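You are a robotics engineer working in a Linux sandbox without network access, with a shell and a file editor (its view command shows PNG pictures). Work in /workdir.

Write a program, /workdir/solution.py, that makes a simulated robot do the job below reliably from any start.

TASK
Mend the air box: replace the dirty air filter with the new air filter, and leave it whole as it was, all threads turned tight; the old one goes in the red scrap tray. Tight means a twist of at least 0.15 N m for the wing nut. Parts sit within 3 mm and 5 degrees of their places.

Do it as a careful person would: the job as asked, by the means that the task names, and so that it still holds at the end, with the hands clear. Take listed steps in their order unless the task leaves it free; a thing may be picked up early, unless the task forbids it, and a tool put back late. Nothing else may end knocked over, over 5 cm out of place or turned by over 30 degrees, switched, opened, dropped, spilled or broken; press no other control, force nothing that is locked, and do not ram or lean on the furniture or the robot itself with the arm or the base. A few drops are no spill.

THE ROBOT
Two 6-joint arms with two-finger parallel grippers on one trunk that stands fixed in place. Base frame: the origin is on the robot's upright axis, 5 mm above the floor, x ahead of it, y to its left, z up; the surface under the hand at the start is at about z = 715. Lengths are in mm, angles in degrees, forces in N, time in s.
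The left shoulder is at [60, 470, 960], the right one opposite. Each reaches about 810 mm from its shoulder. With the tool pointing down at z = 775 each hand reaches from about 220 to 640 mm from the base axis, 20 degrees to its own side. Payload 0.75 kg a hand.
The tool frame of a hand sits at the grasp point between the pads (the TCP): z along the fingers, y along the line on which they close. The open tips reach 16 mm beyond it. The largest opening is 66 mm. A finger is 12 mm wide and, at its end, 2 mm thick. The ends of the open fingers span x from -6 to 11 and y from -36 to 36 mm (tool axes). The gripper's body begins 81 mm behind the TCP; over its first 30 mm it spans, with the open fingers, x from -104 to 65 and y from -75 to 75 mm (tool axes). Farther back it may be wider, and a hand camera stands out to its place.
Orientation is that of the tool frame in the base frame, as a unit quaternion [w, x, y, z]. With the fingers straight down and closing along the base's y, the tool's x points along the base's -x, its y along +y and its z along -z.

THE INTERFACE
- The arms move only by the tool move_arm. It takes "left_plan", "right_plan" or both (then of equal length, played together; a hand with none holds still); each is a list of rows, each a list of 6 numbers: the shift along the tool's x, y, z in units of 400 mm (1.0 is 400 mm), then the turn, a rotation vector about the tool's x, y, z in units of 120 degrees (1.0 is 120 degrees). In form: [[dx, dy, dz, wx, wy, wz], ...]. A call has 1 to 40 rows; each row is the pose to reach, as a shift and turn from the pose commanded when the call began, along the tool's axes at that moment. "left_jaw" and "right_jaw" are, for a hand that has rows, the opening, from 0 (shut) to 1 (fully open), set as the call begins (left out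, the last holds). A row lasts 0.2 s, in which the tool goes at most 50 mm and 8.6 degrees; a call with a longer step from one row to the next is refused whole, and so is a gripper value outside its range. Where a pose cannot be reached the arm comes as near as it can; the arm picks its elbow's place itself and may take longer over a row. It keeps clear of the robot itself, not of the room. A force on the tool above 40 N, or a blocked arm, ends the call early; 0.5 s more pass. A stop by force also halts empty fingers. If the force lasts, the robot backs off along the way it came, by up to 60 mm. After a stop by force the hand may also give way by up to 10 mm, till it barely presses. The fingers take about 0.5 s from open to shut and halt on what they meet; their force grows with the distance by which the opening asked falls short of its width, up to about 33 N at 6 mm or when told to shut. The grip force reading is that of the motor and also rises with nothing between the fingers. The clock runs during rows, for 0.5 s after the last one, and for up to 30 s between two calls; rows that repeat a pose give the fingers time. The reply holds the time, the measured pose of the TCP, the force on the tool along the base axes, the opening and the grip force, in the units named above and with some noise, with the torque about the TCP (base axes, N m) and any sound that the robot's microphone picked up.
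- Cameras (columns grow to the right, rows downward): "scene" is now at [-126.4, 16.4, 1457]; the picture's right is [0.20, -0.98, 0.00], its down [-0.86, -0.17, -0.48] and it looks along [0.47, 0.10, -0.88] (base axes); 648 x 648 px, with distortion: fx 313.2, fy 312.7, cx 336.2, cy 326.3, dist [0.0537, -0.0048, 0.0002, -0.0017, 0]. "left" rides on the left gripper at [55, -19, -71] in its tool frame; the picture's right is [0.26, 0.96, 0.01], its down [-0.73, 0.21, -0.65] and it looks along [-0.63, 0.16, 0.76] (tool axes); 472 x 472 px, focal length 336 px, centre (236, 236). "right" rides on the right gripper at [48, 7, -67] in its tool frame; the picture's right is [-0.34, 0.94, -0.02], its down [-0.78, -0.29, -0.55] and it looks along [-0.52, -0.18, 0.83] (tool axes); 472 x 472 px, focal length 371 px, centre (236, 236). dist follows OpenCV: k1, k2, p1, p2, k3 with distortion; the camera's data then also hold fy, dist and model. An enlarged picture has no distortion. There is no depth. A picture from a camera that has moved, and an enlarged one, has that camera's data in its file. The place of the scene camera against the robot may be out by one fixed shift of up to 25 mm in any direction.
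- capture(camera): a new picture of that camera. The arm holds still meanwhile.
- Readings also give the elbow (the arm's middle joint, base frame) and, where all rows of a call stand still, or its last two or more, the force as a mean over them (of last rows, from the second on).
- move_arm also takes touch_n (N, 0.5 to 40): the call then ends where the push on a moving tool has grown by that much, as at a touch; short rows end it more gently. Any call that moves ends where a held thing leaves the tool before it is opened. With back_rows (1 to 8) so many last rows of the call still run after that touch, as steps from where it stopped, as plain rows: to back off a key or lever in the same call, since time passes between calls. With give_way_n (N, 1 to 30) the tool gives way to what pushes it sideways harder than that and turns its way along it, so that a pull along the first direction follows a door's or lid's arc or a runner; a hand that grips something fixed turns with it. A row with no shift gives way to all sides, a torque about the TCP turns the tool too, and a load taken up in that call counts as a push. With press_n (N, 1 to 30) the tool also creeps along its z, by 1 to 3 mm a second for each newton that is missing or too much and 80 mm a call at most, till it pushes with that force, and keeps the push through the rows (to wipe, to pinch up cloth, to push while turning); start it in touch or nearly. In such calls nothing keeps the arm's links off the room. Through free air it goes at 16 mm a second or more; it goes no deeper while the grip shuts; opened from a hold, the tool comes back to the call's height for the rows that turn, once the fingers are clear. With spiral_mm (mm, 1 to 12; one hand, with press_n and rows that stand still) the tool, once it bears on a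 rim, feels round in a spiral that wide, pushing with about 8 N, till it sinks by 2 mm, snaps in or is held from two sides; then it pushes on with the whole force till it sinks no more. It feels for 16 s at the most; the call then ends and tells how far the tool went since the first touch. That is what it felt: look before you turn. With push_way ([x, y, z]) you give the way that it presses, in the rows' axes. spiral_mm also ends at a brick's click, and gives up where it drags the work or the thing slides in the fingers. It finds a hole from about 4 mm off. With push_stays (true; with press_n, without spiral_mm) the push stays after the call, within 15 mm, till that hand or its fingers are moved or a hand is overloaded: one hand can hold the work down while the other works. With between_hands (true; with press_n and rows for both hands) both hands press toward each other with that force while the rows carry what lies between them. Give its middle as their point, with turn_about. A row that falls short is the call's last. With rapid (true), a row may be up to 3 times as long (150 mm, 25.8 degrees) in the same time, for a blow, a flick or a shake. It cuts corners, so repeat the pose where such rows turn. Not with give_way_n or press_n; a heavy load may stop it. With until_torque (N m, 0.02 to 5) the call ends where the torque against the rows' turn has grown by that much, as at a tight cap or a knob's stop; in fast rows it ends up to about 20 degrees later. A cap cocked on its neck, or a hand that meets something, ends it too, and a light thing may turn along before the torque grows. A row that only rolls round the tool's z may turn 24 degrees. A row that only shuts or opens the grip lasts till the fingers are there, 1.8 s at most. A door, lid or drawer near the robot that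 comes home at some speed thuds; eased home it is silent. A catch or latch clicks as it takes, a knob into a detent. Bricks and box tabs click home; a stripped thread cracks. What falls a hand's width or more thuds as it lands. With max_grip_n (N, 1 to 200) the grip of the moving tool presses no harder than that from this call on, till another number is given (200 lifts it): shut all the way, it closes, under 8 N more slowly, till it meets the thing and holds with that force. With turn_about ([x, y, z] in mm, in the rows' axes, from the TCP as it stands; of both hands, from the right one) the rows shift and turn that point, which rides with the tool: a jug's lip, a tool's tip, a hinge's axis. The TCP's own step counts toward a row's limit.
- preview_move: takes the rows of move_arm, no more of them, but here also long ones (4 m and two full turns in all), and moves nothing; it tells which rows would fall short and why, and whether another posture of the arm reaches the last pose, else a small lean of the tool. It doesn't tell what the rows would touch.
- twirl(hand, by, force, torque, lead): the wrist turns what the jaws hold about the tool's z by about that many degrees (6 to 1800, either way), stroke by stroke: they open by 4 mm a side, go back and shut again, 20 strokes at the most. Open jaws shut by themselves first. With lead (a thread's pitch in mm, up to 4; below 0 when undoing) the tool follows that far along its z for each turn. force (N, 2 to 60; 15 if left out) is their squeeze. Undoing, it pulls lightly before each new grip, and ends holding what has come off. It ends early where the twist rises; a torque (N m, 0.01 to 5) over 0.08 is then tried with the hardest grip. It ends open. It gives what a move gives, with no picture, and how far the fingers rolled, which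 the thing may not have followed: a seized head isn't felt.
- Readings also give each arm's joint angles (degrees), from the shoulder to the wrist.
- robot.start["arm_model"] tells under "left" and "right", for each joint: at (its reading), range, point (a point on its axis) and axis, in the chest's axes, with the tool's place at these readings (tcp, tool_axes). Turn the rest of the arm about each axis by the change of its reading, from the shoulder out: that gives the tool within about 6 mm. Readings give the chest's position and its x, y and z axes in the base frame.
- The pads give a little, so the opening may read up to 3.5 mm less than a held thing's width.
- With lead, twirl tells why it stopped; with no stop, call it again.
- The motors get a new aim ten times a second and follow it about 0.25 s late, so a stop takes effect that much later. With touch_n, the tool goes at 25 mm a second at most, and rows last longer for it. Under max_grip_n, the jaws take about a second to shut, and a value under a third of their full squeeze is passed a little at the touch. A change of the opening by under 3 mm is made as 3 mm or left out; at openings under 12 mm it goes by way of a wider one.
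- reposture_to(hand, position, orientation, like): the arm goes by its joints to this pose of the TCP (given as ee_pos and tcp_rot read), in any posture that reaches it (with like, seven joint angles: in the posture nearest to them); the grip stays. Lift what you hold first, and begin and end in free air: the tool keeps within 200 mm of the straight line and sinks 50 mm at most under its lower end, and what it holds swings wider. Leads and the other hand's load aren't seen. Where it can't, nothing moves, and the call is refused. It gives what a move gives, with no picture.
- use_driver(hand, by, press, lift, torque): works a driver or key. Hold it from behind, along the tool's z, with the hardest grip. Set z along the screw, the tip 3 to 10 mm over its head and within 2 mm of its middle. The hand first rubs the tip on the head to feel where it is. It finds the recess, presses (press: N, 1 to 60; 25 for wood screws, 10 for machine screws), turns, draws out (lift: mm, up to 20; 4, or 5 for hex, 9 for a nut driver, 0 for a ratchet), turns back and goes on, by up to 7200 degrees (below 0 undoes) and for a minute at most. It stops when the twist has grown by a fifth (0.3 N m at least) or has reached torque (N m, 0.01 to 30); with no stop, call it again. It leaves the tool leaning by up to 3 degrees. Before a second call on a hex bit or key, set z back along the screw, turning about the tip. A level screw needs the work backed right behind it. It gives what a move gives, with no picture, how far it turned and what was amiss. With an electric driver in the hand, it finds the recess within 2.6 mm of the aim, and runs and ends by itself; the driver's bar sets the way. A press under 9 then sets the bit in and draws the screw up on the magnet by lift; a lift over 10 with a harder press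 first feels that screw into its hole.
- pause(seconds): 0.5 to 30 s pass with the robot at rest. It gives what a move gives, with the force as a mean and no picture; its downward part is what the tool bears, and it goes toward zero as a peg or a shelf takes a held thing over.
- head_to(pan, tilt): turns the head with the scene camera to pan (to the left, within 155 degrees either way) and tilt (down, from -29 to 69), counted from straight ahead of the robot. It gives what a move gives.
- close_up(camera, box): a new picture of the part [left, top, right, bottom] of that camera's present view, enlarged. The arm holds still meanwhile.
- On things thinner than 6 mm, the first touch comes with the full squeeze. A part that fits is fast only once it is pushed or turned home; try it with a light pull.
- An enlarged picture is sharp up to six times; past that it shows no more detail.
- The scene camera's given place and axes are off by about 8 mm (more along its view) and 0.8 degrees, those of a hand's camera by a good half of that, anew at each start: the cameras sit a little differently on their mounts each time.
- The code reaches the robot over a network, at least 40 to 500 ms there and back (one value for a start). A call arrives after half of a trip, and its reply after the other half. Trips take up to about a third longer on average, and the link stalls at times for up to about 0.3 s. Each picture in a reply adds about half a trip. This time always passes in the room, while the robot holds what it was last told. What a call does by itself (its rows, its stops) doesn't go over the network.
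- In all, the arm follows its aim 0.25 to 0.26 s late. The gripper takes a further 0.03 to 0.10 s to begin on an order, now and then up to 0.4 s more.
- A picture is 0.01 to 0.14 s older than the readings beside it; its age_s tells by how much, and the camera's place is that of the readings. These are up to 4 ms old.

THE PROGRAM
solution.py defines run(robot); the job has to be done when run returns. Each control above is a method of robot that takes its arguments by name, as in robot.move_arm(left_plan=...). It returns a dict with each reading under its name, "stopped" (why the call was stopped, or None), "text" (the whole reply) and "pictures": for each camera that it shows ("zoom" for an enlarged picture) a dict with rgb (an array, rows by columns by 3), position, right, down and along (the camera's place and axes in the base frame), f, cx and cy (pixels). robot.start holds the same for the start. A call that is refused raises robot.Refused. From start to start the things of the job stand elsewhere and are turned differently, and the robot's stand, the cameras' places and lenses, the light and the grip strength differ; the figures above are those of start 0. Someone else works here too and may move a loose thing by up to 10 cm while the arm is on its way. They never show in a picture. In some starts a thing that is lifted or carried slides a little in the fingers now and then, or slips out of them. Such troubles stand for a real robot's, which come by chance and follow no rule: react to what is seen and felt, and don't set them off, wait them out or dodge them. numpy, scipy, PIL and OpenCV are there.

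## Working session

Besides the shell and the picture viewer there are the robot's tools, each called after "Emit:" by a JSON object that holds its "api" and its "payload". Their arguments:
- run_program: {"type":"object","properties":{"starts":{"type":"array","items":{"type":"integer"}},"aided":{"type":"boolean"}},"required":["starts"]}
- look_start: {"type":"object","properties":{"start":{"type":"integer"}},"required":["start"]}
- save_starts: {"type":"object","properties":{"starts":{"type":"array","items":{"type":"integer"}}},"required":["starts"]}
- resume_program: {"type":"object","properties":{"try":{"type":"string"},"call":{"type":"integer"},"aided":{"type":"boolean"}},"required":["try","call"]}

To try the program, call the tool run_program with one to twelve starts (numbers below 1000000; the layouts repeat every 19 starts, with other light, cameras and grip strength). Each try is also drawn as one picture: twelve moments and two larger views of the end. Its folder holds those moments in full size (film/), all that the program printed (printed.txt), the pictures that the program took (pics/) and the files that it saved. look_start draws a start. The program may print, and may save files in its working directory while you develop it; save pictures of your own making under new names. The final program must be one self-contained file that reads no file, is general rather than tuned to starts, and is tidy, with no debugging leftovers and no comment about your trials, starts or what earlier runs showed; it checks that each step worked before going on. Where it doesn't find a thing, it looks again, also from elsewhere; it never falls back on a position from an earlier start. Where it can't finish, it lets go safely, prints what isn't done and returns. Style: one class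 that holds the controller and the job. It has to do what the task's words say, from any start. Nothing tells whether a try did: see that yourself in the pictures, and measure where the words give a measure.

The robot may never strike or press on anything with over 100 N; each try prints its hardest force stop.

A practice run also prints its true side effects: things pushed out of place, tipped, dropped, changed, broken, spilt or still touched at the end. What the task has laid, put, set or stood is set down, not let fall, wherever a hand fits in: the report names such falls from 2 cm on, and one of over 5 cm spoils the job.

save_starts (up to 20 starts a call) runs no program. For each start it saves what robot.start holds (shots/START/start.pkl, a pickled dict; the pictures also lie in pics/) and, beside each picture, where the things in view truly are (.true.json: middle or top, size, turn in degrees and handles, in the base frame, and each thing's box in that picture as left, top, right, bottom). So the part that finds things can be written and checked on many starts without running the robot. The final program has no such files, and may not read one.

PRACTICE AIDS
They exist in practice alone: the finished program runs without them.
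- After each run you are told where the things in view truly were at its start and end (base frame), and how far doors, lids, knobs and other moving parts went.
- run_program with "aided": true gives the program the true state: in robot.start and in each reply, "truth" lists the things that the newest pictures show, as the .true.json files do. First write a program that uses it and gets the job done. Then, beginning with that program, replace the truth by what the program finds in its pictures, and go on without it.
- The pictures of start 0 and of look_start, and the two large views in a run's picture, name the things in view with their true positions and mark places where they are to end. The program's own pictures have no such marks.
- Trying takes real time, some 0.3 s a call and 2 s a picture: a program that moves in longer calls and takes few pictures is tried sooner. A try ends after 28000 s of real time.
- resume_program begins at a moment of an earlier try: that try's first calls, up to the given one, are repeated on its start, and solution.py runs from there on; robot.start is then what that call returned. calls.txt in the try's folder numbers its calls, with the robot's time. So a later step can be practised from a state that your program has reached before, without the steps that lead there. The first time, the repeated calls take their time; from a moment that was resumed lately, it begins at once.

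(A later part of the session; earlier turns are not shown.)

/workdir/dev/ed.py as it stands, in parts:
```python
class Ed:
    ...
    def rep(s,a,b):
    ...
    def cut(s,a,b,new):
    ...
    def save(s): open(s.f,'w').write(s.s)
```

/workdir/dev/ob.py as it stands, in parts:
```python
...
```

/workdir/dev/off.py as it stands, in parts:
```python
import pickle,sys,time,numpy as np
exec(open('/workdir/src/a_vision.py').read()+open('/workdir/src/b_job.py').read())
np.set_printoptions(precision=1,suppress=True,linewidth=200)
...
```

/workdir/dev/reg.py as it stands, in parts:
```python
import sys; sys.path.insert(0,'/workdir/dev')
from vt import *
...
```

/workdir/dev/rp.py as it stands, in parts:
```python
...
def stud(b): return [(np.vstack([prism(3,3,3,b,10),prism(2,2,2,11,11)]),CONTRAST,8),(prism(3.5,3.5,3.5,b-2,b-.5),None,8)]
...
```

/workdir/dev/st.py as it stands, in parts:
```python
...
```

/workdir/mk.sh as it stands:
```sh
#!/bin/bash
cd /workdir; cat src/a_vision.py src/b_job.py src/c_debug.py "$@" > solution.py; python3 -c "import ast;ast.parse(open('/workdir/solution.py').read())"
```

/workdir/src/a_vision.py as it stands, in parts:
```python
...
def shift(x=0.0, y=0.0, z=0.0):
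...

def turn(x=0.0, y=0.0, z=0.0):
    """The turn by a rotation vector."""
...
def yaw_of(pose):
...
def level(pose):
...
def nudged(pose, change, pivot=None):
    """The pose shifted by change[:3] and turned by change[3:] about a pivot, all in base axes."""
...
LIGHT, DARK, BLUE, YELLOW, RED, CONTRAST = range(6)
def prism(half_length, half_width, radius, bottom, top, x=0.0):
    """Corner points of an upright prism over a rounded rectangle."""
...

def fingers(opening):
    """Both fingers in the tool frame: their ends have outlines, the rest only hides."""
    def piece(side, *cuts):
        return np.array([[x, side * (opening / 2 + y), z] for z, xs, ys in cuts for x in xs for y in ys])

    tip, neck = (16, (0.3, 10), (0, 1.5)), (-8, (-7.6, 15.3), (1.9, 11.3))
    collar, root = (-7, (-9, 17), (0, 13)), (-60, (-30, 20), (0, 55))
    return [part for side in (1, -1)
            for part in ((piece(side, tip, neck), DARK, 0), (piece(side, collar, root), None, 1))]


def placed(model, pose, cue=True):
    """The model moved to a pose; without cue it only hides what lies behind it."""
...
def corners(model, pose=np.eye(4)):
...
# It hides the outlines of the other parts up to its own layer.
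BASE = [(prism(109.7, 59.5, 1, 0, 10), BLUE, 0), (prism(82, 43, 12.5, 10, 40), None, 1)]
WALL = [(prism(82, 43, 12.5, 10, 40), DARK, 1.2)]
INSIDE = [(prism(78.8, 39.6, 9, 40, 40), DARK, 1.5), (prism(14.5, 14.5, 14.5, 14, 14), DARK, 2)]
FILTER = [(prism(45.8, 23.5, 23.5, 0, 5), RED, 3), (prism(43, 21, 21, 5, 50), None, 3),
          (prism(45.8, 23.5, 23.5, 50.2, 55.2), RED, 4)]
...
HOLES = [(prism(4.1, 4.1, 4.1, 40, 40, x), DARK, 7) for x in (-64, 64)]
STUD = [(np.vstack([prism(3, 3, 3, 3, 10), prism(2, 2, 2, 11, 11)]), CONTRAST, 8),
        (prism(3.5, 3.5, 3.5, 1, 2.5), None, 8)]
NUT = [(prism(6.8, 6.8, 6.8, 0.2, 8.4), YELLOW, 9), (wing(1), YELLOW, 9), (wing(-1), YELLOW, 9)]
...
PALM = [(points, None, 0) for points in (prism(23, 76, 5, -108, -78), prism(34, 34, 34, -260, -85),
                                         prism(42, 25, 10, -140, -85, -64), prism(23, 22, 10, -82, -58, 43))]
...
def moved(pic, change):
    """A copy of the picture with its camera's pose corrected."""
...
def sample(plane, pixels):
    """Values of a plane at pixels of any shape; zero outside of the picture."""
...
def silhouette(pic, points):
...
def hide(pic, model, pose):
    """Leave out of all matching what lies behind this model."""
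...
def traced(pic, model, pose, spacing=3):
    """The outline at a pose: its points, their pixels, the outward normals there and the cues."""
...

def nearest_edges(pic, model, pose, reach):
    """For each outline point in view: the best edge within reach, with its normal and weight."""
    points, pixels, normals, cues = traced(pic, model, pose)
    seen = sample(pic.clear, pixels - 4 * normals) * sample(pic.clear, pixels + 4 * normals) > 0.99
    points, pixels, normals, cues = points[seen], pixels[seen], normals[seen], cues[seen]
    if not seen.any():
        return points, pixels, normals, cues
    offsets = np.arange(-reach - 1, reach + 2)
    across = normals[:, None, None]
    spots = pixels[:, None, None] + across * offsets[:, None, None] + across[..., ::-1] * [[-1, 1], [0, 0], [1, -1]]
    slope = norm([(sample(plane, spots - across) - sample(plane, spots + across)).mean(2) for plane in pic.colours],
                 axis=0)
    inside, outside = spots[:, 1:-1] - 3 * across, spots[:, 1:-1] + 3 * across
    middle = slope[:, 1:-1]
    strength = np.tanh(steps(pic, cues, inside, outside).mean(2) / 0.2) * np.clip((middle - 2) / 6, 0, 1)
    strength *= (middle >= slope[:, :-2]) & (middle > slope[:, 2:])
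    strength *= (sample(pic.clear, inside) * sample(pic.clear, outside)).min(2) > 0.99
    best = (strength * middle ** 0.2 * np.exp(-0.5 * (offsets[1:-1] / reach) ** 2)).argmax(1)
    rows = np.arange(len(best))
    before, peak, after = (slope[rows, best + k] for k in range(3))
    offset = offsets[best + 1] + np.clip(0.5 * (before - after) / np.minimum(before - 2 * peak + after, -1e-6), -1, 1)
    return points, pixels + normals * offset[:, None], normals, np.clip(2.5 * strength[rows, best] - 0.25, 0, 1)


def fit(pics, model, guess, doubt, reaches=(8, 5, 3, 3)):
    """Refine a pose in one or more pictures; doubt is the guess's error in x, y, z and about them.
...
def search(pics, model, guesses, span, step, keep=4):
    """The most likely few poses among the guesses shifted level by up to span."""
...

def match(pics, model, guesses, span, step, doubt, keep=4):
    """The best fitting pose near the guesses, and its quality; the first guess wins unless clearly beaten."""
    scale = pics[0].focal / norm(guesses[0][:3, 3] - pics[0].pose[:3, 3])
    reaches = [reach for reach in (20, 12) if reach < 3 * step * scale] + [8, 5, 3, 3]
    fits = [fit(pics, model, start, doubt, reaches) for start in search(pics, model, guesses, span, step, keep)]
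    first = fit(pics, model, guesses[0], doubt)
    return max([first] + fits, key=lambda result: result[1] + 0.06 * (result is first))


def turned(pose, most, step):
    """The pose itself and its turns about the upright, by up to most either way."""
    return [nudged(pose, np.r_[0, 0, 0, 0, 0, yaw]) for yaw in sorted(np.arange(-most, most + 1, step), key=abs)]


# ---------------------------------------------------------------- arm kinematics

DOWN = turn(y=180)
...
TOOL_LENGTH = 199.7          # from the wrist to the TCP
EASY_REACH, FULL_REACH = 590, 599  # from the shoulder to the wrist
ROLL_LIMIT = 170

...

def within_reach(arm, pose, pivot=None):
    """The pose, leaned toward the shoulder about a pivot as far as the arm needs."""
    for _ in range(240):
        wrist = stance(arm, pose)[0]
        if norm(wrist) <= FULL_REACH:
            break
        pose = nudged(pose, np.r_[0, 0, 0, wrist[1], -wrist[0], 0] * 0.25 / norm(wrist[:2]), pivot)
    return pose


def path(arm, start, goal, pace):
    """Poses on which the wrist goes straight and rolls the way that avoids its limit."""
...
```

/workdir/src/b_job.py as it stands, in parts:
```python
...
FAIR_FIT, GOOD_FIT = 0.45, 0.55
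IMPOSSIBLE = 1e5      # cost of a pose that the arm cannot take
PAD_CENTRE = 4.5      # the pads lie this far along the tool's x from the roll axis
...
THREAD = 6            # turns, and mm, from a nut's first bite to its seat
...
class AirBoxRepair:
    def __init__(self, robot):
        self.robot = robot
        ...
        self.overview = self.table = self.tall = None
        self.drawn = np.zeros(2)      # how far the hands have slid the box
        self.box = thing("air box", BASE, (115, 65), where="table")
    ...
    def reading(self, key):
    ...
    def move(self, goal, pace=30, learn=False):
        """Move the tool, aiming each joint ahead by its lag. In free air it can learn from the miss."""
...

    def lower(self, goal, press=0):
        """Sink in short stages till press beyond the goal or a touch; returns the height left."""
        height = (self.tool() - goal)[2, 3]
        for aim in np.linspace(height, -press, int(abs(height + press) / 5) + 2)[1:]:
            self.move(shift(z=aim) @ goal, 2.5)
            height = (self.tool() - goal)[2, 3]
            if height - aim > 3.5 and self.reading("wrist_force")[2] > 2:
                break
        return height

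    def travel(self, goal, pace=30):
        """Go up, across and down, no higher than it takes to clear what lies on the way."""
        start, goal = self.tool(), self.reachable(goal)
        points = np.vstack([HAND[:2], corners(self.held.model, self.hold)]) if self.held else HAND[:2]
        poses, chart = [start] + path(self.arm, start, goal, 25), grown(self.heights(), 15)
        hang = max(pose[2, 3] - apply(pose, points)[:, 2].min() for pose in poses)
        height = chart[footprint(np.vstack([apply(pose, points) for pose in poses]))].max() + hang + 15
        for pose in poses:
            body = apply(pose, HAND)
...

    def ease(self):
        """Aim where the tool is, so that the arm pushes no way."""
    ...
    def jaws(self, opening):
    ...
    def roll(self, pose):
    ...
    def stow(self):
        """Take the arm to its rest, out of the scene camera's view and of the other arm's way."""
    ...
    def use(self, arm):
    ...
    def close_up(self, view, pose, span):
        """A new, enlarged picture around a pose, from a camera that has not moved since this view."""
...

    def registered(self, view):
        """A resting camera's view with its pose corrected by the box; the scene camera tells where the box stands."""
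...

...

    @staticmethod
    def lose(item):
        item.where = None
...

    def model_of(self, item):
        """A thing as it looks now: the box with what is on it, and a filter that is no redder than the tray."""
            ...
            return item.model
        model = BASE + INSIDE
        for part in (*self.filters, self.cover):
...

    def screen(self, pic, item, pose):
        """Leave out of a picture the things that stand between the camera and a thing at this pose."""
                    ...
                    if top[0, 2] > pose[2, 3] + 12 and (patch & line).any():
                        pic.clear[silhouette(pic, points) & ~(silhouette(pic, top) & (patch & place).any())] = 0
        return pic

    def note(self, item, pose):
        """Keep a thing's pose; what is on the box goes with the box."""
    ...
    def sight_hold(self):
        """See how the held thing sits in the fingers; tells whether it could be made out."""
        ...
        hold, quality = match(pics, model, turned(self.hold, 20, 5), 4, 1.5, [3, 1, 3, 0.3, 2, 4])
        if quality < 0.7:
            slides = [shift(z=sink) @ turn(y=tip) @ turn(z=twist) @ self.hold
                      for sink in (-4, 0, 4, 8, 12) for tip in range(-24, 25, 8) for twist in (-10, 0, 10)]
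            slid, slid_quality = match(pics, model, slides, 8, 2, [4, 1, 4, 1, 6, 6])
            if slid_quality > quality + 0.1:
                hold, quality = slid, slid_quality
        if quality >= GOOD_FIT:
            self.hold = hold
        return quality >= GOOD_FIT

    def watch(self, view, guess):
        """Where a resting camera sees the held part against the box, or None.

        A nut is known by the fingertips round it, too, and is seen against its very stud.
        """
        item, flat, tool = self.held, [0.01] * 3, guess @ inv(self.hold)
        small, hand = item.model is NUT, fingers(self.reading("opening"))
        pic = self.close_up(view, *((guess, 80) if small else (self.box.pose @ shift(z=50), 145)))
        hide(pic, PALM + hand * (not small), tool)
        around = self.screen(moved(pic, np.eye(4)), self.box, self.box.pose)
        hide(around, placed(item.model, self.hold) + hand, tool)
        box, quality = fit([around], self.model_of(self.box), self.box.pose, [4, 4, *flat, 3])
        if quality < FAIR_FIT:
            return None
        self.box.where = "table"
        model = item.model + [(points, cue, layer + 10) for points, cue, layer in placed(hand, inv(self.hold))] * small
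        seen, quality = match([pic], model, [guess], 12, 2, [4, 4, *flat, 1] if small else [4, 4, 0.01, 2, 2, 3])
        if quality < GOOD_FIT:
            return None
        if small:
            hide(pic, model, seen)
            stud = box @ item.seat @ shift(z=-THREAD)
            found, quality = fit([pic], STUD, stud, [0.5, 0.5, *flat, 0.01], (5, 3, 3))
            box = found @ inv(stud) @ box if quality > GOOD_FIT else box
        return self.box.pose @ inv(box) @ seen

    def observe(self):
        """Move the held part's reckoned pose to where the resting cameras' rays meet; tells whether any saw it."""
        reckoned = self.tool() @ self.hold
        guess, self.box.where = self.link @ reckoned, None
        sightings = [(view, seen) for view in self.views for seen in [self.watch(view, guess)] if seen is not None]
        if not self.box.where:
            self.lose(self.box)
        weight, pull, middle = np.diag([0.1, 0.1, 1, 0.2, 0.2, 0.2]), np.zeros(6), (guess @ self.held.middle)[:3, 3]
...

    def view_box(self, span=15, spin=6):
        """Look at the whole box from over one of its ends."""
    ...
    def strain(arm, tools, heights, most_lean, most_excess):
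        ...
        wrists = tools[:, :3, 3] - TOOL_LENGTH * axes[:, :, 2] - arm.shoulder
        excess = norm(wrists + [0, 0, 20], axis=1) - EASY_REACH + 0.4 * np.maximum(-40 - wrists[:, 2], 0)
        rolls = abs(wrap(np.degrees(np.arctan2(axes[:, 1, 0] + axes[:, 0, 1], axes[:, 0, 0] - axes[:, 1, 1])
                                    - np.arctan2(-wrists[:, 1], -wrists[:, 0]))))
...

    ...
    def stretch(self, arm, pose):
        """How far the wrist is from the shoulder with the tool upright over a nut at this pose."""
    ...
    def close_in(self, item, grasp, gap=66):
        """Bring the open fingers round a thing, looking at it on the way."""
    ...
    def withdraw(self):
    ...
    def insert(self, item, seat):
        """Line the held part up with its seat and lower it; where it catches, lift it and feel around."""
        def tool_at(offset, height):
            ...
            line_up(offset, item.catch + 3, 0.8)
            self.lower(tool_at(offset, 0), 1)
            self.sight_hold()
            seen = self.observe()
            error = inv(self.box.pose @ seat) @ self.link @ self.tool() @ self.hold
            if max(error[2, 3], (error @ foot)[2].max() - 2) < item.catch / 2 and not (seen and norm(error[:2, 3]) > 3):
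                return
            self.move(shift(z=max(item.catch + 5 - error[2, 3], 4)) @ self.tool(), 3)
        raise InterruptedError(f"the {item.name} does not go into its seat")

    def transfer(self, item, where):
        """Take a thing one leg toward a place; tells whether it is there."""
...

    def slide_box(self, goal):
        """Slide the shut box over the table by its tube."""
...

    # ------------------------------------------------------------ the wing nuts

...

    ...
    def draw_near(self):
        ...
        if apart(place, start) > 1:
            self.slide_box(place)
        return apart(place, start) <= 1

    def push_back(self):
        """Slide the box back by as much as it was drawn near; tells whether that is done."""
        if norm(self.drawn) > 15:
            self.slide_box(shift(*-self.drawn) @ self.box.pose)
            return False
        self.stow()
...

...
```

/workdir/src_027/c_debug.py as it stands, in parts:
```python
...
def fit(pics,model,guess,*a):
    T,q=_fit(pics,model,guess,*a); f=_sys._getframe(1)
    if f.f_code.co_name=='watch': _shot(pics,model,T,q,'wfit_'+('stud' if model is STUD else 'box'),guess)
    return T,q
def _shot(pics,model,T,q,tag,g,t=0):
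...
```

```bash
cd /workdir && cat > /tmp/e.py <<'E'
import sys; sys.path.insert(0,'/workdir/dev')
from ed import Ed
e=Ed('a_vision.py')
e.cut('BASE = [','FILTER = [','''BASE = [(prism(109.8, 59.1, 1, 1.3, 10.3), BLUE, 0), (prism(82.2, 43, 12.3, 10.3, 40), DARK, 1),
        (prism(78.6, 39.4, 9, 40, 40), DARK, 2)]
''')
e.cut('STUD = [','NUT = [','')
e.rep('def fingers(opening):','''def stud(length):
    """So much of a stud's end, in the frame of its tight nut."""
    return [(np.vstack([prism(3, 3, 3, 11 - length, 10), prism(2, 2, 2, 11, 11)]), CONTRAST, 8),
            (prism(3.5, 3.5, 3.5, 9 - length, 10.5 - length), None, 8)]


def fingers(opening):''')
e.rep('''def nearest_edges(pic, model, pose, reach):
    """For each outline point in view: the best edge within reach, with its normal and weight."""
    points, pixels, normals, cues = traced(pic, model, pose)
    seen = sample(pic.clear, pixels - 4 * normals) * sample(pic.clear, pixels + 4 * normals) > 0.99
    points, pixels, normals, cues = points[seen], pixels[seen], normals[seen], cues[seen]
    if not seen.any():
''','''def in_view(pic, model, pose):
    """The part of the traced outline that nothing hides."""
    points, pixels, normals, cues = traced(pic, model, pose)
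    seen = sample(pic.clear, pixels - 4 * normals) * sample(pic.clear, pixels + 4 * normals) > 0.99
    return points[seen], pixels[seen], normals[seen], cues[seen]


def nearest_edges(pic, model, pose, reach):
    """For each outline point in view: the best edge within reach, with its normal and weight."""
    points, pixels, normals, cues = in_view(pic, model, pose)
    if not len(points):
''')
e.cut('def match(','def turned(','''def match(pics, model, guesses, span, step, doubt, keep=4):
    """The best fitting pose near the guesses, and its quality.

    The first guess wins unless it is clearly beaten by a pose that shows about as much of the model.
    """
    scale = pics[0].focal / norm(guesses[0][:3, 3] - pics[0].pose[:3, 3])
    reaches = [reach for reach in (20, 12) if reach < 3 * step * scale] + [8, 5, 3, 3]
    fits = [fit(pics, model, guesses[0], doubt)]
    fits += [fit(pics, model, start, doubt, reaches) for start in search(pics, model, guesses, span, step, keep)]
    shown = np.array([1 + sum(len(in_view(pic, model, pose)[0]) for pic in pics) for pose, _ in fits])
    scores = [quality for _, quality in fits] * np.clip(1.15 * shown / shown[0], 0.7, 1)
    scores[0] += 0.06
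    return fits[scores.argmax()]


''')
e.rep('''EASY_REACH, FULL_REACH = 590, 599  # from the shoulder to the wrist
''','''EASY_REACH = 590             # from the shoulder to the wrist
''')
e.rep('''def within_reach(''','''def full_reach(wrists):
    """How far from the shoulder the wrist gets in these directions; downward, the shoulder's range limits it."""
    dips = np.degrees(np.arctan2(-wrists[..., 2], norm(wrists[..., :2], axis=-1)))
    return 606 * np.cos(np.radians(np.maximum(8.7, 12 + dips)))


def within_reach(''')
e.rep('norm(wrist) <= FULL_REACH','norm(wrist) <= full_reach(wrist)')
e.save()

e=Ed('b_job.py')
e.cut('    def lower(','    def travel(','''    def lower(self, goal, press=0):
        """Sink in short stages till press beyond the goal or a touch; returns the height left.

        Friction alone can hold the tool back or read as some newtons, but hardly both at once.
        """
        height = (self.tool() - goal)[2, 3]
        for aim in [*np.linspace(height, -press, int(abs(height + press) / 5) + 2)[1:], -press - 3, -press - 6]:
            if aim < -press and height < 3:
                break
            self.move(shift(z=aim) @ goal, 2.5)
            height, force = (self.tool() - goal)[2, 3], self.reading("wrist_force")[2]
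            if force > (7.5 if height - aim > 3 else 14) or height - aim > 14:
                break
        return height

''')
e.rep('''.max() + hang + 15
''','''.max()
        height += hang + (38 if self.held else 20)
''')
e.cut('    def registered(','    @staticmethod\n    def lose','''    def registered(self, view, known):
        """A resting camera's view with its pose corrected by the box; the scene camera tells where the box stands."""
        better = view
        for span, step in ((140, 5), (20, 2)):
            pic = self.screen(self.close_up(better, self.box.pose @ shift(z=35), 120 + span), self.box, self.box.pose)
            doubt = [8, 8, 2, 0.5, 0.5, 6] if view.camera in known else [8, 8, 8, step, step, 6]
            seen, quality = match([pic], self.model_of(self.box), turned(self.box.pose, 6, 3), span, step, doubt, 8)
            if quality < FAIR_FIT:
                return view
            ray = (seen - pic.pose)[:3, 3]
            if view.camera == "scene":
                self.note(self.box, level(shift(*ray * (self.box.pose - seen)[2, 3] / ray[2]) @ seen))
            aim = Rotation.align_vectors((self.box.pose - pic.pose)[:3, 3], ray)[0].as_rotvec(degrees=True)
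            better = moved(better, nudged(np.eye(4), np.r_[0, 0, 0, aim], pic.pose[:3, 3]))
        self.views.append(moved(view.whole, self.box.pose @ inv(seen) @ pic.fix))
        return self.views[-1]

    def step_back(self):
        """Rest the arms, so that all three cameras see the box."""
        self.stow()
        known, self.views = [view.camera for view in self.views], []
        self.overview = self.registered(self.overview, known)
        for arm in self.arms:
            arm.view = self.registered(arm.view, known)
        if not self.views:
            self.lose(self.box)

''')
e.cut('        model = BASE + INSIDE','    def screen(','''        shut = self.cover.where in ("box", None)
        model = BASE + placed(self.cover.model, self.cover.seat, cue=self.cover.where) * shut
        if any(part.where == "box" for part in self.filters) and not shut:
            model += placed(FILTER, self.new.seat, cue=False)  # it has too much play to go by
        for nut in self.nuts:
            model += placed(NUT[:1] if nut.where == "box" else stud(8 if shut else 29), nut.seat @ shift(z=-THREAD))
        return model

''')
e.rep('''                        pic.clear[silhouette(pic, points) & ~(silhouette(pic, top) & (patch & place).any())] = 0
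''','''                        mouth = silhouette(pic, 0.9 * top + 0.1 * top.mean(0)) & (patch & place).any()
                        pic.clear[silhouette(pic, points) & ~mouth] = 0
''')
e.cut('        if quality < 0.7:\n            slides','        if quality >= GOOD_FIT:\n            self.hold','''        if quality < 0.7:
            slides = [shift(z=sink) @ turn(y=tip) @ turn(z=twist) @ self.hold
                      for sink in range(-4, 17, 4) for tip in range(-24, 25, 8) for twist in (-10, 0, 10)]
            hold, quality = match(pics, model, [hold] + slides, 8, 2, [4, 1, 4, 0.5, 5, 5])
''')
e.cut('    def watch(','    def observe(','''    def watch(self, view, guess):
        """Where a resting camera sees the held part against the box, or None."""
        item, tool, hand = self.held, guess @ inv(self.hold), fingers(self.reading("opening"))
        pic = self.close_up(view, *((guess, 80) if item.model is NUT else (self.box.pose @ shift(z=50), 145)))
        hide(pic, PALM, tool)
        around = self.screen(moved(pic, np.eye(4)), self.box, self.box.pose)
        hide(around, placed(item.model, self.hold) + hand, tool)
        box, quality = fit([around], self.model_of(self.box), self.box.pose, [4, 4, *FLAT, 3])
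        if quality < FAIR_FIT:
            return None
        self.box.where = "table"
        if item.model is NUT:
            return self.watch_nut(pic, guess, box, placed(hand, inv(self.hold)))
        hide(pic, hand, tool)
        if item.model is FILTER:
            self.screen(pic, item, guess)
        seen, quality = match([pic], item.model, [guess], 12, 2, [4, 4, 0.01, 2, 2, 3])
        return self.box.pose @ inv(box) @ seen if quality > GOOD_FIT else None

    def watch_nut(self, pic, guess, box, hand):
        """Find the held nut by the fingertips round it, then by itself, and place it against its very stud."""
        both = NUT + [(points, cue, layer + 10) for points, cue, layer in hand]
        rough = match([pic], both, [guess], 12, 2, [4, 4, *FLAT, 1])[0]
        hide(pic, min(hand[:2], hand[2:], key=lambda finger: norm(corners(finger, rough) - pic.pose[:3, 3])), rough)
        seen, quality = fit([pic], NUT, rough, [1.5, 1.5, *FLAT, 2])
        if quality < GOOD_FIT:
            return None
        hide(pic, both, seen)
        foot = box @ self.held.seat @ shift(z=-THREAD)
        found, quality = fit([pic], stud(8), foot, [0.5, 0.5, *FLAT, 0.01], (5, 3, 3))
        return self.box.pose @ inv(box) @ (foot @ inv(found) if quality > GOOD_FIT else np.eye(4)) @ seen

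''')
e.rep('''IMPOSSIBLE = 1e5 ''','''FLAT = [0.01] * 3     # the doubt about a known height and tilt
IMPOSSIBLE = 1e5 ''')
e.rep('''        excess = norm(wrists + [0, 0, 20], axis=1) - EASY_REACH + 0.4 * np.maximum(-40 - wrists[:, 2], 0)
''','''        excess = np.maximum(norm(wrists + [0, 0, 20], axis=1) - EASY_REACH, norm(wrists, axis=1) + 3 - full_reach(wrists))
''')
e.cut('''            self.lower(tool_at(offset, 0), 1)
''','''            self.move(shift(z=max(item.catch + 5''','''            self.lower(tool_at(offset, 0), 1)
            before = self.hold
            self.sight_hold()
            seen = self.observe()
            if not seen:
                self.hold = min(before, self.hold, key=lambda hold: hold[2, 3])
            error = inv(self.box.pose @ seat) @ self.link @ self.tool() @ self.hold
            if max(error[2, 3], (error @ foot)[2].max() - 2) < item.catch / 2 and not (seen and norm(error[:2, 3]) > 3):
                return
''')
e.cut('    def slide_box(','    # ------------------------------------------------------------ the wing nuts','''    def slide_box(self, way):
        """Slide the shut box over the table by its tube; way is a shift and a turn."""
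        ends = self.box.pose, nudged(self.box.pose, way)
        self.use(min(self.arms, key=lambda arm: max(self.stretch(arm, pose) for pose in ends)))
        self.view_box()
        start = self.box.pose
        heading = np.degrees(np.arctan2(way[1], way[0])) - yaw_of(start)
        grasps = [shift(z=100) @ turn(z=heading + flip) @ DOWN @ shift(x=-PAD_CENTRE) for flip in (90, 270)]
        self.close_in(self.box, min(grasps, key=lambda grasp: abs(self.roll(start @ grasp))))
        self.jaws(0)
        goal = nudged(self.box.pose, way)
        target = goal @ inv(self.box.pose) @ level(self.tool() @ DOWN) @ DOWN
        self.move(target, 4)
        self.move(shift(*(target - self.tool())[:2, 3]) @ target, 4)
        self.note(self.box, goal)
        self.drawn += way
        self.ease()
        self.jaws(66)
        self.withdraw()
        self.view_box(span=25, spin=12)
        self.drawn += np.r_[(self.box.pose - start)[:2, 3], 0, 0, 0, yaw_of(self.box.pose @ inv(start))] - way

''')
e.rep('self.drawn = np.zeros(2)      # how far the hands have slid the box','self.drawn = np.zeros(6)      # how far the hands have slid and turned the box')
e.rep('            self.slide_box(place)\n','            self.slide_box(np.r_[(place - start)[:3, 3], 0, 0, 0])\n')
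e.rep('''        if norm(self.drawn) > 15:
            self.slide_box(shift(*-self.drawn) @ self.box.pose)
''','''        if max(norm(self.drawn[:2]), abs(self.drawn[5])) > 15:
            self.slide_box(-self.drawn)
''')
e.save()
e=Ed('c_debug.py')
e.rep("if f.f_code.co_name=='watch': _shot(pics,model,T,q,'wfit_'+('stud' if model is STUD else 'box'),guess)","if f.f_code.co_name.startswith('watch'): _shot(pics,model,T,q,'wfit_'+('stud' if len(model)==2 else 'nut' if model is NUT else 'box'),guess)")
e.save()
E
python3 /tmp/e.py && ./mk.sh && grep -n "WALL\|INSIDE\|STUD\|FULL_REACH" src/*.py dev/off.py dev/reg.py; cat dev/off.py | head -60
```

```text
import pickle,sys,time,numpy as np
exec(open('/workdir/src/a_vision.py').read()+open('/workdir/src/b_job.py').read())
np.set_printoptions(precision=1,suppress=True,linewidth=200)
def v4(T): return np.r_[T[:3,3],yaw_of(T),tilt_of(T)]
def load(run,n):
    k=int(run.split('start')[1]); s=AirBoxRepair(SimpleNamespace(start=pickle.load(open(f'/workdir/shots/{k if k<38 else k%19}/start.pkl','rb'))))
    st=pickle.load(open(f'/workdir/runs/{run}/state_{n}.pk','rb'))
    for a,b in zip(s.arms,st['arms']): a.bias,a.skew,a.mount,a.shoulder=b.bias,b.skew,b.mount,b.shoulder
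    for a,b in zip(s.things,st['things']): a.pose,a.where,a.spot=b.pose,b.where,b.spot
    s.table,s.tall,s.drawn=st['table'],st['tall'],st['drawn']; s.overview=SimpleNamespace(pose=shift(-126,16,1457)); return s
def show(s,it,where):
    t=time.time()
    try: a,g,goal,kind=s.route(it,where); print(it.name,where,a.name,'lean %.0f -> %.0f'%(tilt_of(it.pose@g@DOWN),tilt_of(goal@g@DOWN)),v4(it.pose),v4(goal),kind,'%.1fs'%(time.time()-t)); return goal
    except RuntimeError as e: print(e,v4(it.pose))
if __name__=='__main__':
    s=load('018_start7',433)
    show(s,s.new,'box'); show(s,s.cover,'box'); show(s,s.nuts[0],'box')
    for run,n in (('018_start7',433),('018_start2',408)):
      s=load(run,n)
      for it,t in ((s.nuts[0],122),(s.nuts[1],122),(s.new,90)):
        p0=shift(*it.pose[:2,3],s.box.pose[2,3]) if it.where!='box' else shift(410,-220,s.box.pose[2,3])
        for yaw in (0,90,180,270):
            it.pose=p0@turn(z=yaw)@resting(it.model,turn(t)); it.where='astray'
            g=show(s,it,'box')
            if g is not None and tilt_of(g)>60: it.pose=g; print('   ',end=''); show(s,it,'box')
```

Emit:
{"api": "run_program", "payload": {"starts": [0,13,14,16,17,18,20,22], "aided": true}}

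```text
start 0: the program ran to its end; ended at 1985 s after 1503 calls; force stops 0; side effects: none; picture: runs/029_start0/film.png
truly, at the start (base frame, mm): black air box middle [345.0, -10.0, 760.0], turned -141.0 degrees; new air filter middle [418.0, -227.0, 743.0], turned -90.0 degrees; grey air box cover middle [345.0, -10.0, 788.0], turned -141.0 degrees; wing nut middle [395.0, 31.0, 803.0], turned -141.0 degrees; wing nut middle [295.0, -50.0, 803.0], turned -141.0 degrees; scrap top [348.0, 317.0, 719.0], turned -90.0 degrees; red scrap tray middle [348.0, 317.0, 732.0], turned -90.0 degrees; valve spring middle [544.0, -195.0, 734.0], turned -125.0 degrees; small rag middle [750.0, -111.0, 893.0], its own corners [[689.0, -80.0, 885.0], [710.0, -154.0, 872.0], [810.0, -141.0, 904.0], [792.0, -62.0, 896.0]], 79% lying open; T-handle scraper middle [823.0, 211.0, 909.0], turned -171.0 degrees
truly, at the end (base frame, mm): black air box middle [341.0, -8.0, 760.0], turned -141.0 degrees; grey air box cover middle [341.0, -7.0, 788.0], turned -141.0 degrees; wing nut middle [391.0, 32.0, 803.0], turned 29.0 degrees; wing nut middle [292.0, -48.0, 803.0], turned 9.0 degrees; dirty air filter middle [353.0, 316.0, 747.0], turned -90.0 degrees; scrap top [348.0, 317.0, 719.0], turned -90.0 degrees; yellow cloth middle [309.0, -535.0, 732.0], its own corners [[251.0, -475.0, 716.0], [290.0, -565.0, 716.0], [400.0, -616.0, 716.0], [420.0, -505.0, 725.0]], 24% lying open; red scrap tray middle [348.0, 317.0, 732.0], turned -90.0 degrees; air box leaflet middle [562.0, 450.0, 848.0], turned -88.0 degrees

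start 13: the program ran to its end; ended at 1832 s after 1111 calls; force stops 2, the hardest at 40 N; side effects: none; picture: runs/029_start13/film.png
truly, at the start (base frame, mm): black air box middle [454.0, 52.0, 773.0], turned -42.0 degrees; new air filter middle [596.0, -162.0, 756.0], turned 98.0 degrees; grey air box cover middle [454.0, 52.0, 801.0], turned -42.0 degrees; wing nut middle [406.0, 95.0, 816.0], turned -42.0 degrees; wing nut middle [501.0, 10.0, 816.0], turned -42.0 degrees; scrap top [332.0, 341.0, 732.0], turned -73.0 degrees; red scrap tray middle [332.0, 341.0, 745.0], turned -73.0 degrees; air box leaflet middle [537.0, 495.0, 861.0], turned -76.0 degrees
truly, at the end (base frame, mm): black air box middle [553.0, -51.0, 773.0], turned -40.0 degrees; grey air box cover middle [553.0, -51.0, 801.0], turned -40.0 degrees; wing nut middle [504.0, -10.0, 816.0], turned 131.0 degrees; wing nut middle [602.0, -92.0, 816.0], turned -85.0 degrees; dirty air filter middle [338.0, 339.0, 760.0], turned -72.0 degrees; scrap top [332.0, 341.0, 732.0], turned -73.0 degrees; red scrap tray middle [332.0, 341.0, 745.0], turned -73.0 degrees; air box leaflet middle [537.0, 495.0, 861.0], turned -76.0 degrees; yellow cloth middle [494.0, -465.0, 745.0], its own corners [[424.0, -418.0, 729.0], [482.0, -497.0, 729.0], [601.0, -523.0, 729.0], [596.0, -411.0, 738.0]], 24% lying open

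start 14: the program ran to its end; ended at 1681 s after 1086 calls; force stops 0; side effects: none; picture: runs/029_start14/film.png
truly, at the start (base frame, mm): black air box middle [383.0, -7.0, 775.0], turned -93.0 degrees; new air filter middle [486.0, -223.0, 757.0], turned 29.0 degrees; grey air box cover middle [383.0, -7.0, 802.0], turned -93.0 degrees; wing nut middle [387.0, 57.0, 818.0], turned -93.0 degrees; wing nut middle [380.0, -70.0, 818.0], turned -93.0 degrees; scrap top [389.0, 236.0, 733.0], turned -64.0 degrees; red scrap tray middle [389.0, 236.0, 747.0], turned -64.0 degrees; air box leaflet middle [598.0, 398.0, 862.0], turned -85.0 degrees; valve spring middle [660.0, -128.0, 748.0], turned -46.0 degrees
truly, at the end (base frame, mm): black air box middle [378.0, -6.0, 775.0], turned -94.0 degrees; grey air box cover middle [379.0, -5.0, 802.0], turned -94.0 degrees; wing nut middle [383.0, 58.0, 818.0], turned 103.0 degrees; wing nut middle [374.0, -69.0, 818.0], turned 103.0 degrees; dirty air filter middle [399.0, 231.0, 761.0], turned -64.0 degrees; scrap top [389.0, 236.0, 733.0], turned -64.0 degrees; yellow cloth middle [415.0, -540.0, 746.0], its own corners [[351.0, -485.0, 730.0], [398.0, -571.0, 730.0], [513.0, -612.0, 730.0], [523.0, -500.0, 739.0]], 24% lying open; red scrap tray middle [389.0, 236.0, 747.0], turned -64.0 degrees; air box leaflet middle [598.0, 398.0, 862.0], turned -85.0 degrees

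start 16: the program ran to its end; ended at 1078 s after 718 calls; force stops 0; side effects: none; picture: runs/029_start16/film.png
truly, at the start (base frame, mm): black air box middle [429.0, 88.0, 764.0], turned -79.0 degrees; new air filter middle [618.0, -152.0, 746.0], turned -78.0 degrees; grey air box cover middle [429.0, 88.0, 791.0], turned -79.0 degrees; wing nut middle [417.0, 151.0, 807.0], turned -79.0 degrees; wing nut middle [440.0, 25.0, 807.0], turned -79.0 degrees; scrap top [421.0, 428.0, 722.0], turned -107.0 degrees; red scrap tray middle [421.0, 428.0, 736.0], turned -107.0 degrees; air box leaflet middle [633.0, 490.0, 852.0], turned -88.0 degrees; T-handle scraper middle [856.0, 294.0, 913.0], turned 179.0 degrees; cream-handled pick middle [860.0, 268.0, 912.0], turned -4.0 degrees; cylinder head middle [870.0, 429.0, 958.0], turned -88.0 degrees
truly, at the end (base frame, mm): black air box middle [418.0, 97.0, 764.0], turned -77.0 degrees; grey air box cover middle [419.0, 97.0, 792.0], turned -77.0 degrees; wing nut middle [354.0, 269.0, 727.0], turned 134.0 degrees; wing nut middle [453.0, 279.0, 727.0], turned -164.0 degrees; dirty air filter middle [422.0, 428.0, 750.0], turned -106.0 degrees; scrap top [421.0, 428.0, 722.0], turned -107.0 degrees; red scrap tray middle [421.0, 428.0, 736.0], turned -107.0 degrees; yellow cloth middle [404.0, -448.0, 736.0], its own corners [[344.0, -389.0, 719.0], [386.0, -478.0, 719.0], [498.0, -526.0, 719.0], [515.0, -414.0, 728.0]], 24% lying open; air box leaflet middle [633.0, 490.0, 852.0], turned -88.0 degrees

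start 17: the program ran to its end; ended at 1625 s after 1035 calls; force stops 0; side effects: none; picture: runs/029_start17/film.png
truly, at the start (base frame, mm): black air box middle [415.0, 191.0, 760.0], turned -93.0 degrees; new air filter middle [462.0, -64.0, 743.0], turned -128.0 degrees; grey air box cover middle [415.0, 191.0, 788.0], turned -93.0 degrees; wing nut middle [419.0, 255.0, 803.0], turned -93.0 degrees; wing nut middle [412.0, 127.0, 803.0], turned -93.0 degrees; scrap top [316.0, 448.0, 719.0], turned -77.0 degrees; yellow cloth middle [465.0, -365.0, 732.0], its own corners [[396.0, -318.0, 715.0], [453.0, -398.0, 715.0], [572.0, -425.0, 715.0], [568.0, -312.0, 724.0]], 24% lying open; red scrap tray middle [316.0, 448.0, 732.0], turned -77.0 degrees; air box leaflet middle [530.0, 609.0, 848.0], turned -78.0 degrees; T-handle scraper middle [770.0, 467.0, 909.0], turned -179.0 degrees; blue tray middle [693.0, -353.0, 729.0], turned -78.0 degrees; cream-handled pick middle [775.0, 441.0, 908.0], turned -2.0 degrees
truly, at the end (base frame, mm): black air box middle [408.0, 193.0, 760.0], turned -95.0 degrees; grey air box cover middle [407.0, 193.0, 788.0], turned -95.0 degrees; wing nut middle [414.0, 257.0, 803.0], turned -46.0 degrees; wing nut middle [402.0, 130.0, 803.0], turned 124.0 degrees; dirty air filter middle [317.0, 447.0, 747.0], turned -78.0 degrees; scrap top [316.0, 448.0, 719.0], turned -77.0 degrees; red scrap tray middle [316.0, 448.0, 732.0], turned -77.0 degrees; air box leaflet middle [530.0, 609.0, 848.0], turned -78.0 degrees; yellow cloth middle [465.0, -365.0, 732.0], its own corners [[396.0, -318.0, 715.0], [453.0, -398.0, 715.0], [572.0, -425.0, 715.0], [568.0, -312.0, 724.0]], 24% lying open

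start 18: the program ran to its end; ended at 1680 s after 1225 calls; force stops 9, the hardest at 71 N; side effects: none; picture: runs/029_start18/film.png
truly, at the start (base frame, mm): black air box middle [526.0, 115.0, 762.0], turned -42.0 degrees; new air filter middle [401.0, -171.0, 744.0], turned 116.0 degrees; grey air box cover middle [526.0, 115.0, 789.0], turned -42.0 degrees; wing nut middle [478.0, 158.0, 805.0], turned -42.0 degrees; scrap top [367.0, 386.0, 720.0], turned -99.0 degrees; valve spring middle [544.0, -77.0, 735.0], turned -33.0 degrees; red scrap tray middle [367.0, 386.0, 734.0], turned -99.0 degrees; yellow cloth middle [331.0, -425.0, 734.0], its own corners [[272.0, -365.0, 717.0], [312.0, -455.0, 717.0], [424.0, -505.0, 717.0], [442.0, -393.0, 726.0]], 24% lying open; small rag middle [765.0, 7.0, 894.0], its own corners [[703.0, 36.0, 887.0], [726.0, -37.0, 873.0], [826.0, -22.0, 906.0], [806.0, 56.0, 898.0]], 79% lying open; air box leaflet middle [579.0, 515.0, 850.0], turned -87.0 degrees; T-handle scraper middle [824.0, 294.0, 911.0], turned -180.0 degrees
truly, at the end (base frame, mm): black air box middle [462.0, 168.0, 762.0], turned -42.0 degrees; grey air box cover middle [462.0, 168.0, 789.0], turned -42.0 degrees; wing nut middle [415.0, 211.0, 805.0], turned 129.0 degrees; wing nut middle [302.0, 167.0, 725.0], turned 106.0 degrees; dirty air filter middle [370.0, 384.0, 748.0], turned 81.0 degrees; scrap top [367.0, 386.0, 720.0], turned -99.0 degrees; red scrap tray middle [367.0, 386.0, 734.0], turned -99.0 degrees; yellow cloth middle [331.0, -425.0, 734.0], its own corners [[272.0, -365.0, 717.0], [312.0, -455.0, 717.0], [424.0, -505.0, 717.0], [442.0, -393.0, 726.0]], 24% lying open; air box leaflet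 middle [579.0, 515.0, 850.0], turned -87.0 degrees

start 20: the program ran to its end; ended at 1565 s after 1103 calls; force stops 0; side effects: none; picture: runs/029_start20/film.png
truly, at the start (base frame, mm): black air box middle [361.0, 21.0, 770.0], turned -152.0 degrees; new air filter middle [344.0, -201.0, 752.0], turned 112.0 degrees; grey air box cover middle [361.0, 21.0, 797.0], turned -152.0 degrees; wing nut middle [417.0, 51.0, 813.0], turned -152.0 degrees; wing nut middle [305.0, -10.0, 813.0], turned -152.0 degrees; scrap top [340.0, 258.0, 728.0], turned -91.0 degrees; red scrap tray middle [340.0, 258.0, 742.0], turned -91.0 degrees; valve spring middle [579.0, -82.0, 743.0], turned -36.0 degrees; small rag middle [722.0, -88.0, 902.0], its own corners [[662.0, -55.0, 895.0], [680.0, -130.0, 881.0], [781.0, -120.0, 914.0], [765.0, -41.0, 905.0]], 79% lying open; narrow oily rag middle [745.0, 11.0, 905.0], its own corners [[668.0, 3.0, 891.0], [736.0, -66.0, 900.0], [815.0, 15.0, 925.0], [744.0, 84.0, 920.0]], 76% lying open; air box leaflet middle [574.0, 433.0, 857.0], turned -92.0 degrees
truly, at the end (base frame, mm): black air box middle [361.0, 26.0, 770.0], turned -149.0 degrees; grey air box cover middle [361.0, 26.0, 797.0], turned -149.0 degrees; wing nut middle [416.0, 59.0, 813.0], turned -71.0 degrees; wing nut middle [306.0, -7.0, 813.0], turned 105.0 degrees; dirty air filter middle [343.0, 255.0, 756.0], turned -92.0 degrees; scrap top [340.0, 258.0, 728.0], turned -91.0 degrees; yellow cloth middle [264.0, -494.0, 741.0], its own corners [[208.0, -431.0, 725.0], [243.0, -522.0, 725.0], [352.0, -579.0, 725.0], [376.0, -468.0, 734.0]], 24% lying open; red scrap tray middle [340.0, 258.0, 742.0], turned -91.0 degrees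; air box leaflet middle [574.0, 433.0, 857.0], turned -92.0 degrees; blue tray middle [488.0, -540.0, 738.0], turned -92.0 degrees

start 22: the program ran to its end; ended at 2077 s after 1333 calls; force stops 0; side effects: none; picture: runs/029_start22/film.png
truly, at the start (base frame, mm): black air box middle [385.0, 147.0, 758.0], turned -157.0 degrees; new air filter middle [422.0, -179.0, 741.0], turned -84.0 degrees; grey air box cover middle [385.0, 147.0, 786.0], turned -157.0 degrees; wing nut middle [444.0, 172.0, 801.0], turned -157.0 degrees; wing nut middle [326.0, 123.0, 801.0], turned -157.0 degrees; scrap top [309.0, 381.0, 717.0], turned -64.0 degrees; T-handle scraper middle [738.0, 370.0, 907.0], turned 167.0 degrees; air box leaflet middle [506.0, 527.0, 846.0], turned -86.0 degrees; cream-handled pick middle [736.0, 343.0, 906.0], turned -15.0 degrees; red scrap tray middle [309.0, 381.0, 730.0], turned -64.0 degrees; valve spring middle [499.0, -22.0, 732.0], turned -113.0 degrees; cylinder head middle [778.0, 499.0, 952.0], turned -100.0 degrees; narrow oily rag middle [738.0, 140.0, 894.0], its own corners [[663.0, 125.0, 880.0], [738.0, 63.0, 888.0], [807.0, 152.0, 914.0], [730.0, 213.0, 908.0]], 76% lying open; small rag middle [726.0, 40.0, 890.0], its own corners [[663.0, 66.0, 883.0], [689.0, -6.0, 870.0], [788.0, 14.0, 902.0], [764.0, 91.0, 894.0]], 79% lying open; low wooden stool middle [803.0, 454.0, 808.0], turned -100.0 degrees
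truly, at the end (base frame, mm): black air box middle [383.0, 153.0, 758.0], turned -157.0 degrees; grey air box cover middle [383.0, 154.0, 786.0], turned -157.0 degrees; wing nut middle [442.0, 178.0, 801.0], turned -58.0 degrees; wing nut middle [324.0, 129.0, 801.0], turned -63.0 degrees; dirty air filter middle [311.0, 383.0, 745.0], turned -94.0 degrees; scrap top [309.0, 381.0, 717.0], turned -64.0 degrees; red scrap tray middle [309.0, 381.0, 730.0], turned -64.0 degrees; air box leaflet middle [506.0, 527.0, 846.0], turned -86.0 degrees; yellow cloth middle [315.0, -414.0, 730.0], its own corners [[253.0, -357.0, 714.0], [298.0, -444.0, 714.0], [411.0, -488.0, 714.0], [424.0, -376.0, 722.0]], 24% lying open; T-handle scraper middle [738.0, 370.0, 907.0], turned 167.0 degrees
```

```bash
cd /workdir; python3 dev/st.py 029 | cut -c1-170; python3 dev/ob.py 029 | cut -c1-150
```

```text
== 029_start0 [1503] END real 2616 cpu 303
    [954] !! transfer ('the cover does not go into its seat') 
    ins [['new', 2], ['cov', 1], ['cov', 19], ['cov', 1], ['fir', 1], ['sec', 1]] tw [(13, [0.51, 0.46, 0.49]), (13, [0.5, 0.45, 0.53])] oor 0
== 029_start13 [1111] END real 2117 cpu 155
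    [1056] !! slide_box ('the arm was stopped: stopped in row 5 (left hand): the force on the tool passed its limit at 40 N (the readi
    [1080] !! slide_box ('the arm was stopped: stopped in row 20 (left hand): the force on the tool passed its limit at 40 N (the read
    ins [['new', 1], ['cov', 1], ['fir', 1], ['sec', 1]] tw [(10, [0.34, 0.51, 0.54]), (12, [0.43, 0.51, 0.51])] oor 0
== 029_start14 [1086] END real 2005 cpu 153
    ins [['new', 1], ['cov', 1], ['fir', 1], ['sec', 2]] tw [(12, [0.43, 0.49, 0.5]), (11, [0.43, 0.5, 0.56])] oor 0
== 029_start16 [718] END real 1256 cpu 142
    [718] !! find RuntimeError('cannot find the cover') 
    [718] !! transfer RuntimeError('cannot find the cover') 
    ins [['new', 1], ['cov', 1]] tw [] oor 0
== 029_start17 [1035] END real 1906 cpu 153
    ins [['new', 1], ['cov', 1], ['fir', 1], ['sec', 2]] tw [(11, [0.4, 0.45, 0.63]), (11, [0.46, 0.51, 0.66])] oor 0
== 029_start18 [1225] END real 2029 cpu 254
    [445] !! transfer ('the fingers met something at the new filter') 
    [479] !! transfer ('the fingers met something at the new filter') 
    [497] !! transfer ('the new filter is not where it was') 
    [555] !! transfer ('something lies where the new filter was to go') 
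    [609] !! transfer ('the fingers met something at the new filter') 
    [1090] !! transfer ('the arm was stopped: stopped in row 4 (left hand): the force on the tool passed its limit at 49 N (the readin
    [1106] !! transfer ('the arm was stopped: stopped in row 4 (left hand): the force on the tool passed its limit at 71 N (the readin
    [1122] !! transfer ('the arm was stopped: stopped in row 4 (left hand): the force on the tool passed its limit at 70 N (the readin
    [1138] !! transfer ('the arm was stopped: stopped in row 4 (left hand): the force on the tool passed its limit at 69 N (the readin
    [1154] !! transfer ('the arm was stopped: stopped in row 4 (left hand): the force on the tool passed its limit at 49 N (the readin
    [1170] !! transfer ('the arm was stopped: stopped in row 4 (left hand): the force on the tool passed its limit at 48 N (the readin
    [1186] !! transfer ('the arm was stopped: stopped in row 4 (left hand): the force on the tool passed its limit at 52 N (the readin
    [1202] !! transfer ('the arm was stopped: stopped in row 4 (left hand): the force on the tool passed its limit at 61 N (the readin
    [1218] !! transfer ('the arm was stopped: stopped in row 5 (left hand): the force on the tool passed its limit at 68 N (the readin
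    ins [['new', 1], ['cov', 1], ['fir', 1]] tw [(11, [0.46, 0.47, 0.51])] oor 21
== 029_start20 [1103] END real 1852 cpu 150
    [371] !! transfer ('the cover is not where it was') 
    ins [['new', 1], ['cov', 1], ['fir', 2], ['sec', 1]] tw [(12, [0.46, 0.47, 0.49]), (13, [0.47, 0.46, 0.51])] oor 0
== 029_start22 [1333] END real 2306 cpu 208
    [413] !! transfer ('the fingers met something at the new filter') 
    [446] !! transfer ('the fingers met something at the new filter') 
    [520] !! transfer ('the fingers met something at the new filter') 
    [1215] !! transfer ('the second wing nut lies otherwise than planned for') 
    [1233] !! transfer ('the second wing nut is not where it was') 
    ins [['new', 1], ['cov', 1], ['fir', 1], ['sec', 1]] tw [(10, [0.43, 0.47, 0.52]), (12, [0.48, 0.44, 0.51]), (7, [0.4, 0.51, 0.57])] oor 66
== 029_start0
   [426] new obs 11 blind 0 med [ 0.  -1.2 -0.9] max 2.6 low 6 0
   [561] cov obs 4 blind 0 med [ 0.2 -2.  -0.7] max 2.2 low 0
   [681] cov obs 49 blind 0 med [-0.2 -4.8 -3.2] max 8.2 low 12 12 12 12 12 12 12 12 12 12 12 12 12 12 12 12 12 6 12
   [965] cov obs 6 blind 0 med [ 0.4 -1.2 -0.3] max 1.5 low -0
   [1122] fir obs 4 blind 0 med [ 0.2 -0.3  0.2] max 1.0 low 1
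   [1316] sec obs 3 blind 0 med [0.  0.2 0.6] max 1.6 low 0
   find t:-1,-0,2 b:1,-2,-0 a:-2,-2,2 b:-1,-1,-0 b:0,-1,1 b:-1,-0,1 reg min [0.12 0.58 0.58 0.58]
== 029_start13
   [486] new obs 5 blind 0 med [ 0.2 -0.4 -0.4] max 1.0 low 1
   [576] cov obs 4 blind 0 med [ 0.6  0.  -0.4] max 1.0 low 0
   [677] fir obs 4 blind 0 med [ 0.2 -0.4  0.1] max 0.8 low 0
   [862] sec obs 4 blind 0 med [-0.1  0.4  0.1] max 1.1 low 1
   find t:0,-1,-1 b:-1,-1,-0 b:0,-0,-0 b:0,0,0 b:-0,-1,0 reg min [0.47 0.66 0.69 0.7 ]
== 029_start14
   [440] new obs 4 blind 0 med [0.1 0.2 0.6] max 1.9 low 1
   [534] cov obs 6 blind 0 med [-0.1  0.4  0.4] max 2.7 low 3
   [650] fir obs 6 blind 0 med [-0.4  0.7  0.8] max 1.1 low 0
   [895] sec obs 7 blind 0 med [-0.8  0.1  0.8] max 1.4 low 5 1
   find t:0,0,0 b:-0,-1,1 b:1,1,1 b:-1,1,0 b:-1,1,0 reg min [0.65 0.67 0.71 0.71]
== 029_start16
   [531] new obs 4 blind 0 med [-0.2  1.   0.3] max 1.6 low 1
   [618] cov obs 5 blind 0 med [-0.1  0.7  0.4] max 1.0 low 1
   find t:-1,1,1 b:0,1,1 reg min [0.64 0.68 0.7  0.71]
== 029_start17
   [440] new obs 6 blind 0 med [-0.3  0.7  0.5] max 3.2 low 1
   [527] cov obs 4 blind 0 med [-0.6 -1.   0.2] max 1.3 low 1
   [633] fir obs 5 blind 0 med [ 0.1 -0.6  0.9] max 1.1 low 0
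   [836] sec obs 8 blind 0 med [-1.3 -0.4  1.2] max 3.1 low 1 1
   find t:0,2,1 b:-0,0,-0 b:0,-0,-1 b:0,-0,0 b:-1,-2,0 reg min [0.59 0.64 0.68 0.69]
== 029_start18
   [699] new obs 4 blind 0 med [-0.2  0.8  0.4] max 1.1 low 1
   [785] cov obs 6 blind 0 med [-0.1  1.1  0.6] max 2.3 low 1
   [915] fir obs 3 blind 0 med [-0.7  1.7  0.3] max 2.0 low 0
   find t:1,3,2 a:-10,-25,28 a:20,20,29 a:3,3,3 b:0,0,1 b:1,0,-0 a:-80,27,-80 reg min [0.4  0.6  0.62 0.64]
== 029_start20
   [502] new obs 7 blind 0 med [-0.7  0.5 -0.2] max 1.5 low 2
   [598] cov obs 6 blind 0 med [-0.1  1.   0.2] max 3.1 low 0
   [706] fir obs 5 blind 0 med [0.3 0.8 0.7] max 1.5 low 5 0
   [916] sec obs 5 blind 0 med [0.1 0.2 1.1] max 1.2 low 1
   find a:8,1,-3 t:-2,-1,-1 b:0,0,1 b:1,-1,-0 b:0,1,0 b:-0,0,0 reg min [0.51 0.64 0.66 0.66]
== 029_start22
   [605] new obs 6 blind 0 med [-2.8  0.4  4. ] max 4.7 low 6
   [721] cov obs 4 blind 0 med [ 0.6 -0.  -0.5] max 1.0 low 0
   [830] fir obs 3 blind 0 med [-0.6  0.4  0.6] max 0.7 low 1
   [1016] sec obs 5 blind 0 med [-0.5  0.1  0.2] max 1.0 low 1
   find t:-3,2,1 b:-0,1,-0 b:-1,1,-1 b:0,-0,0 a:52,-5,-79 b:-1,-0,0 b:-1,-1,0 reg min [0.34 0.47 0.53 0.57]
```

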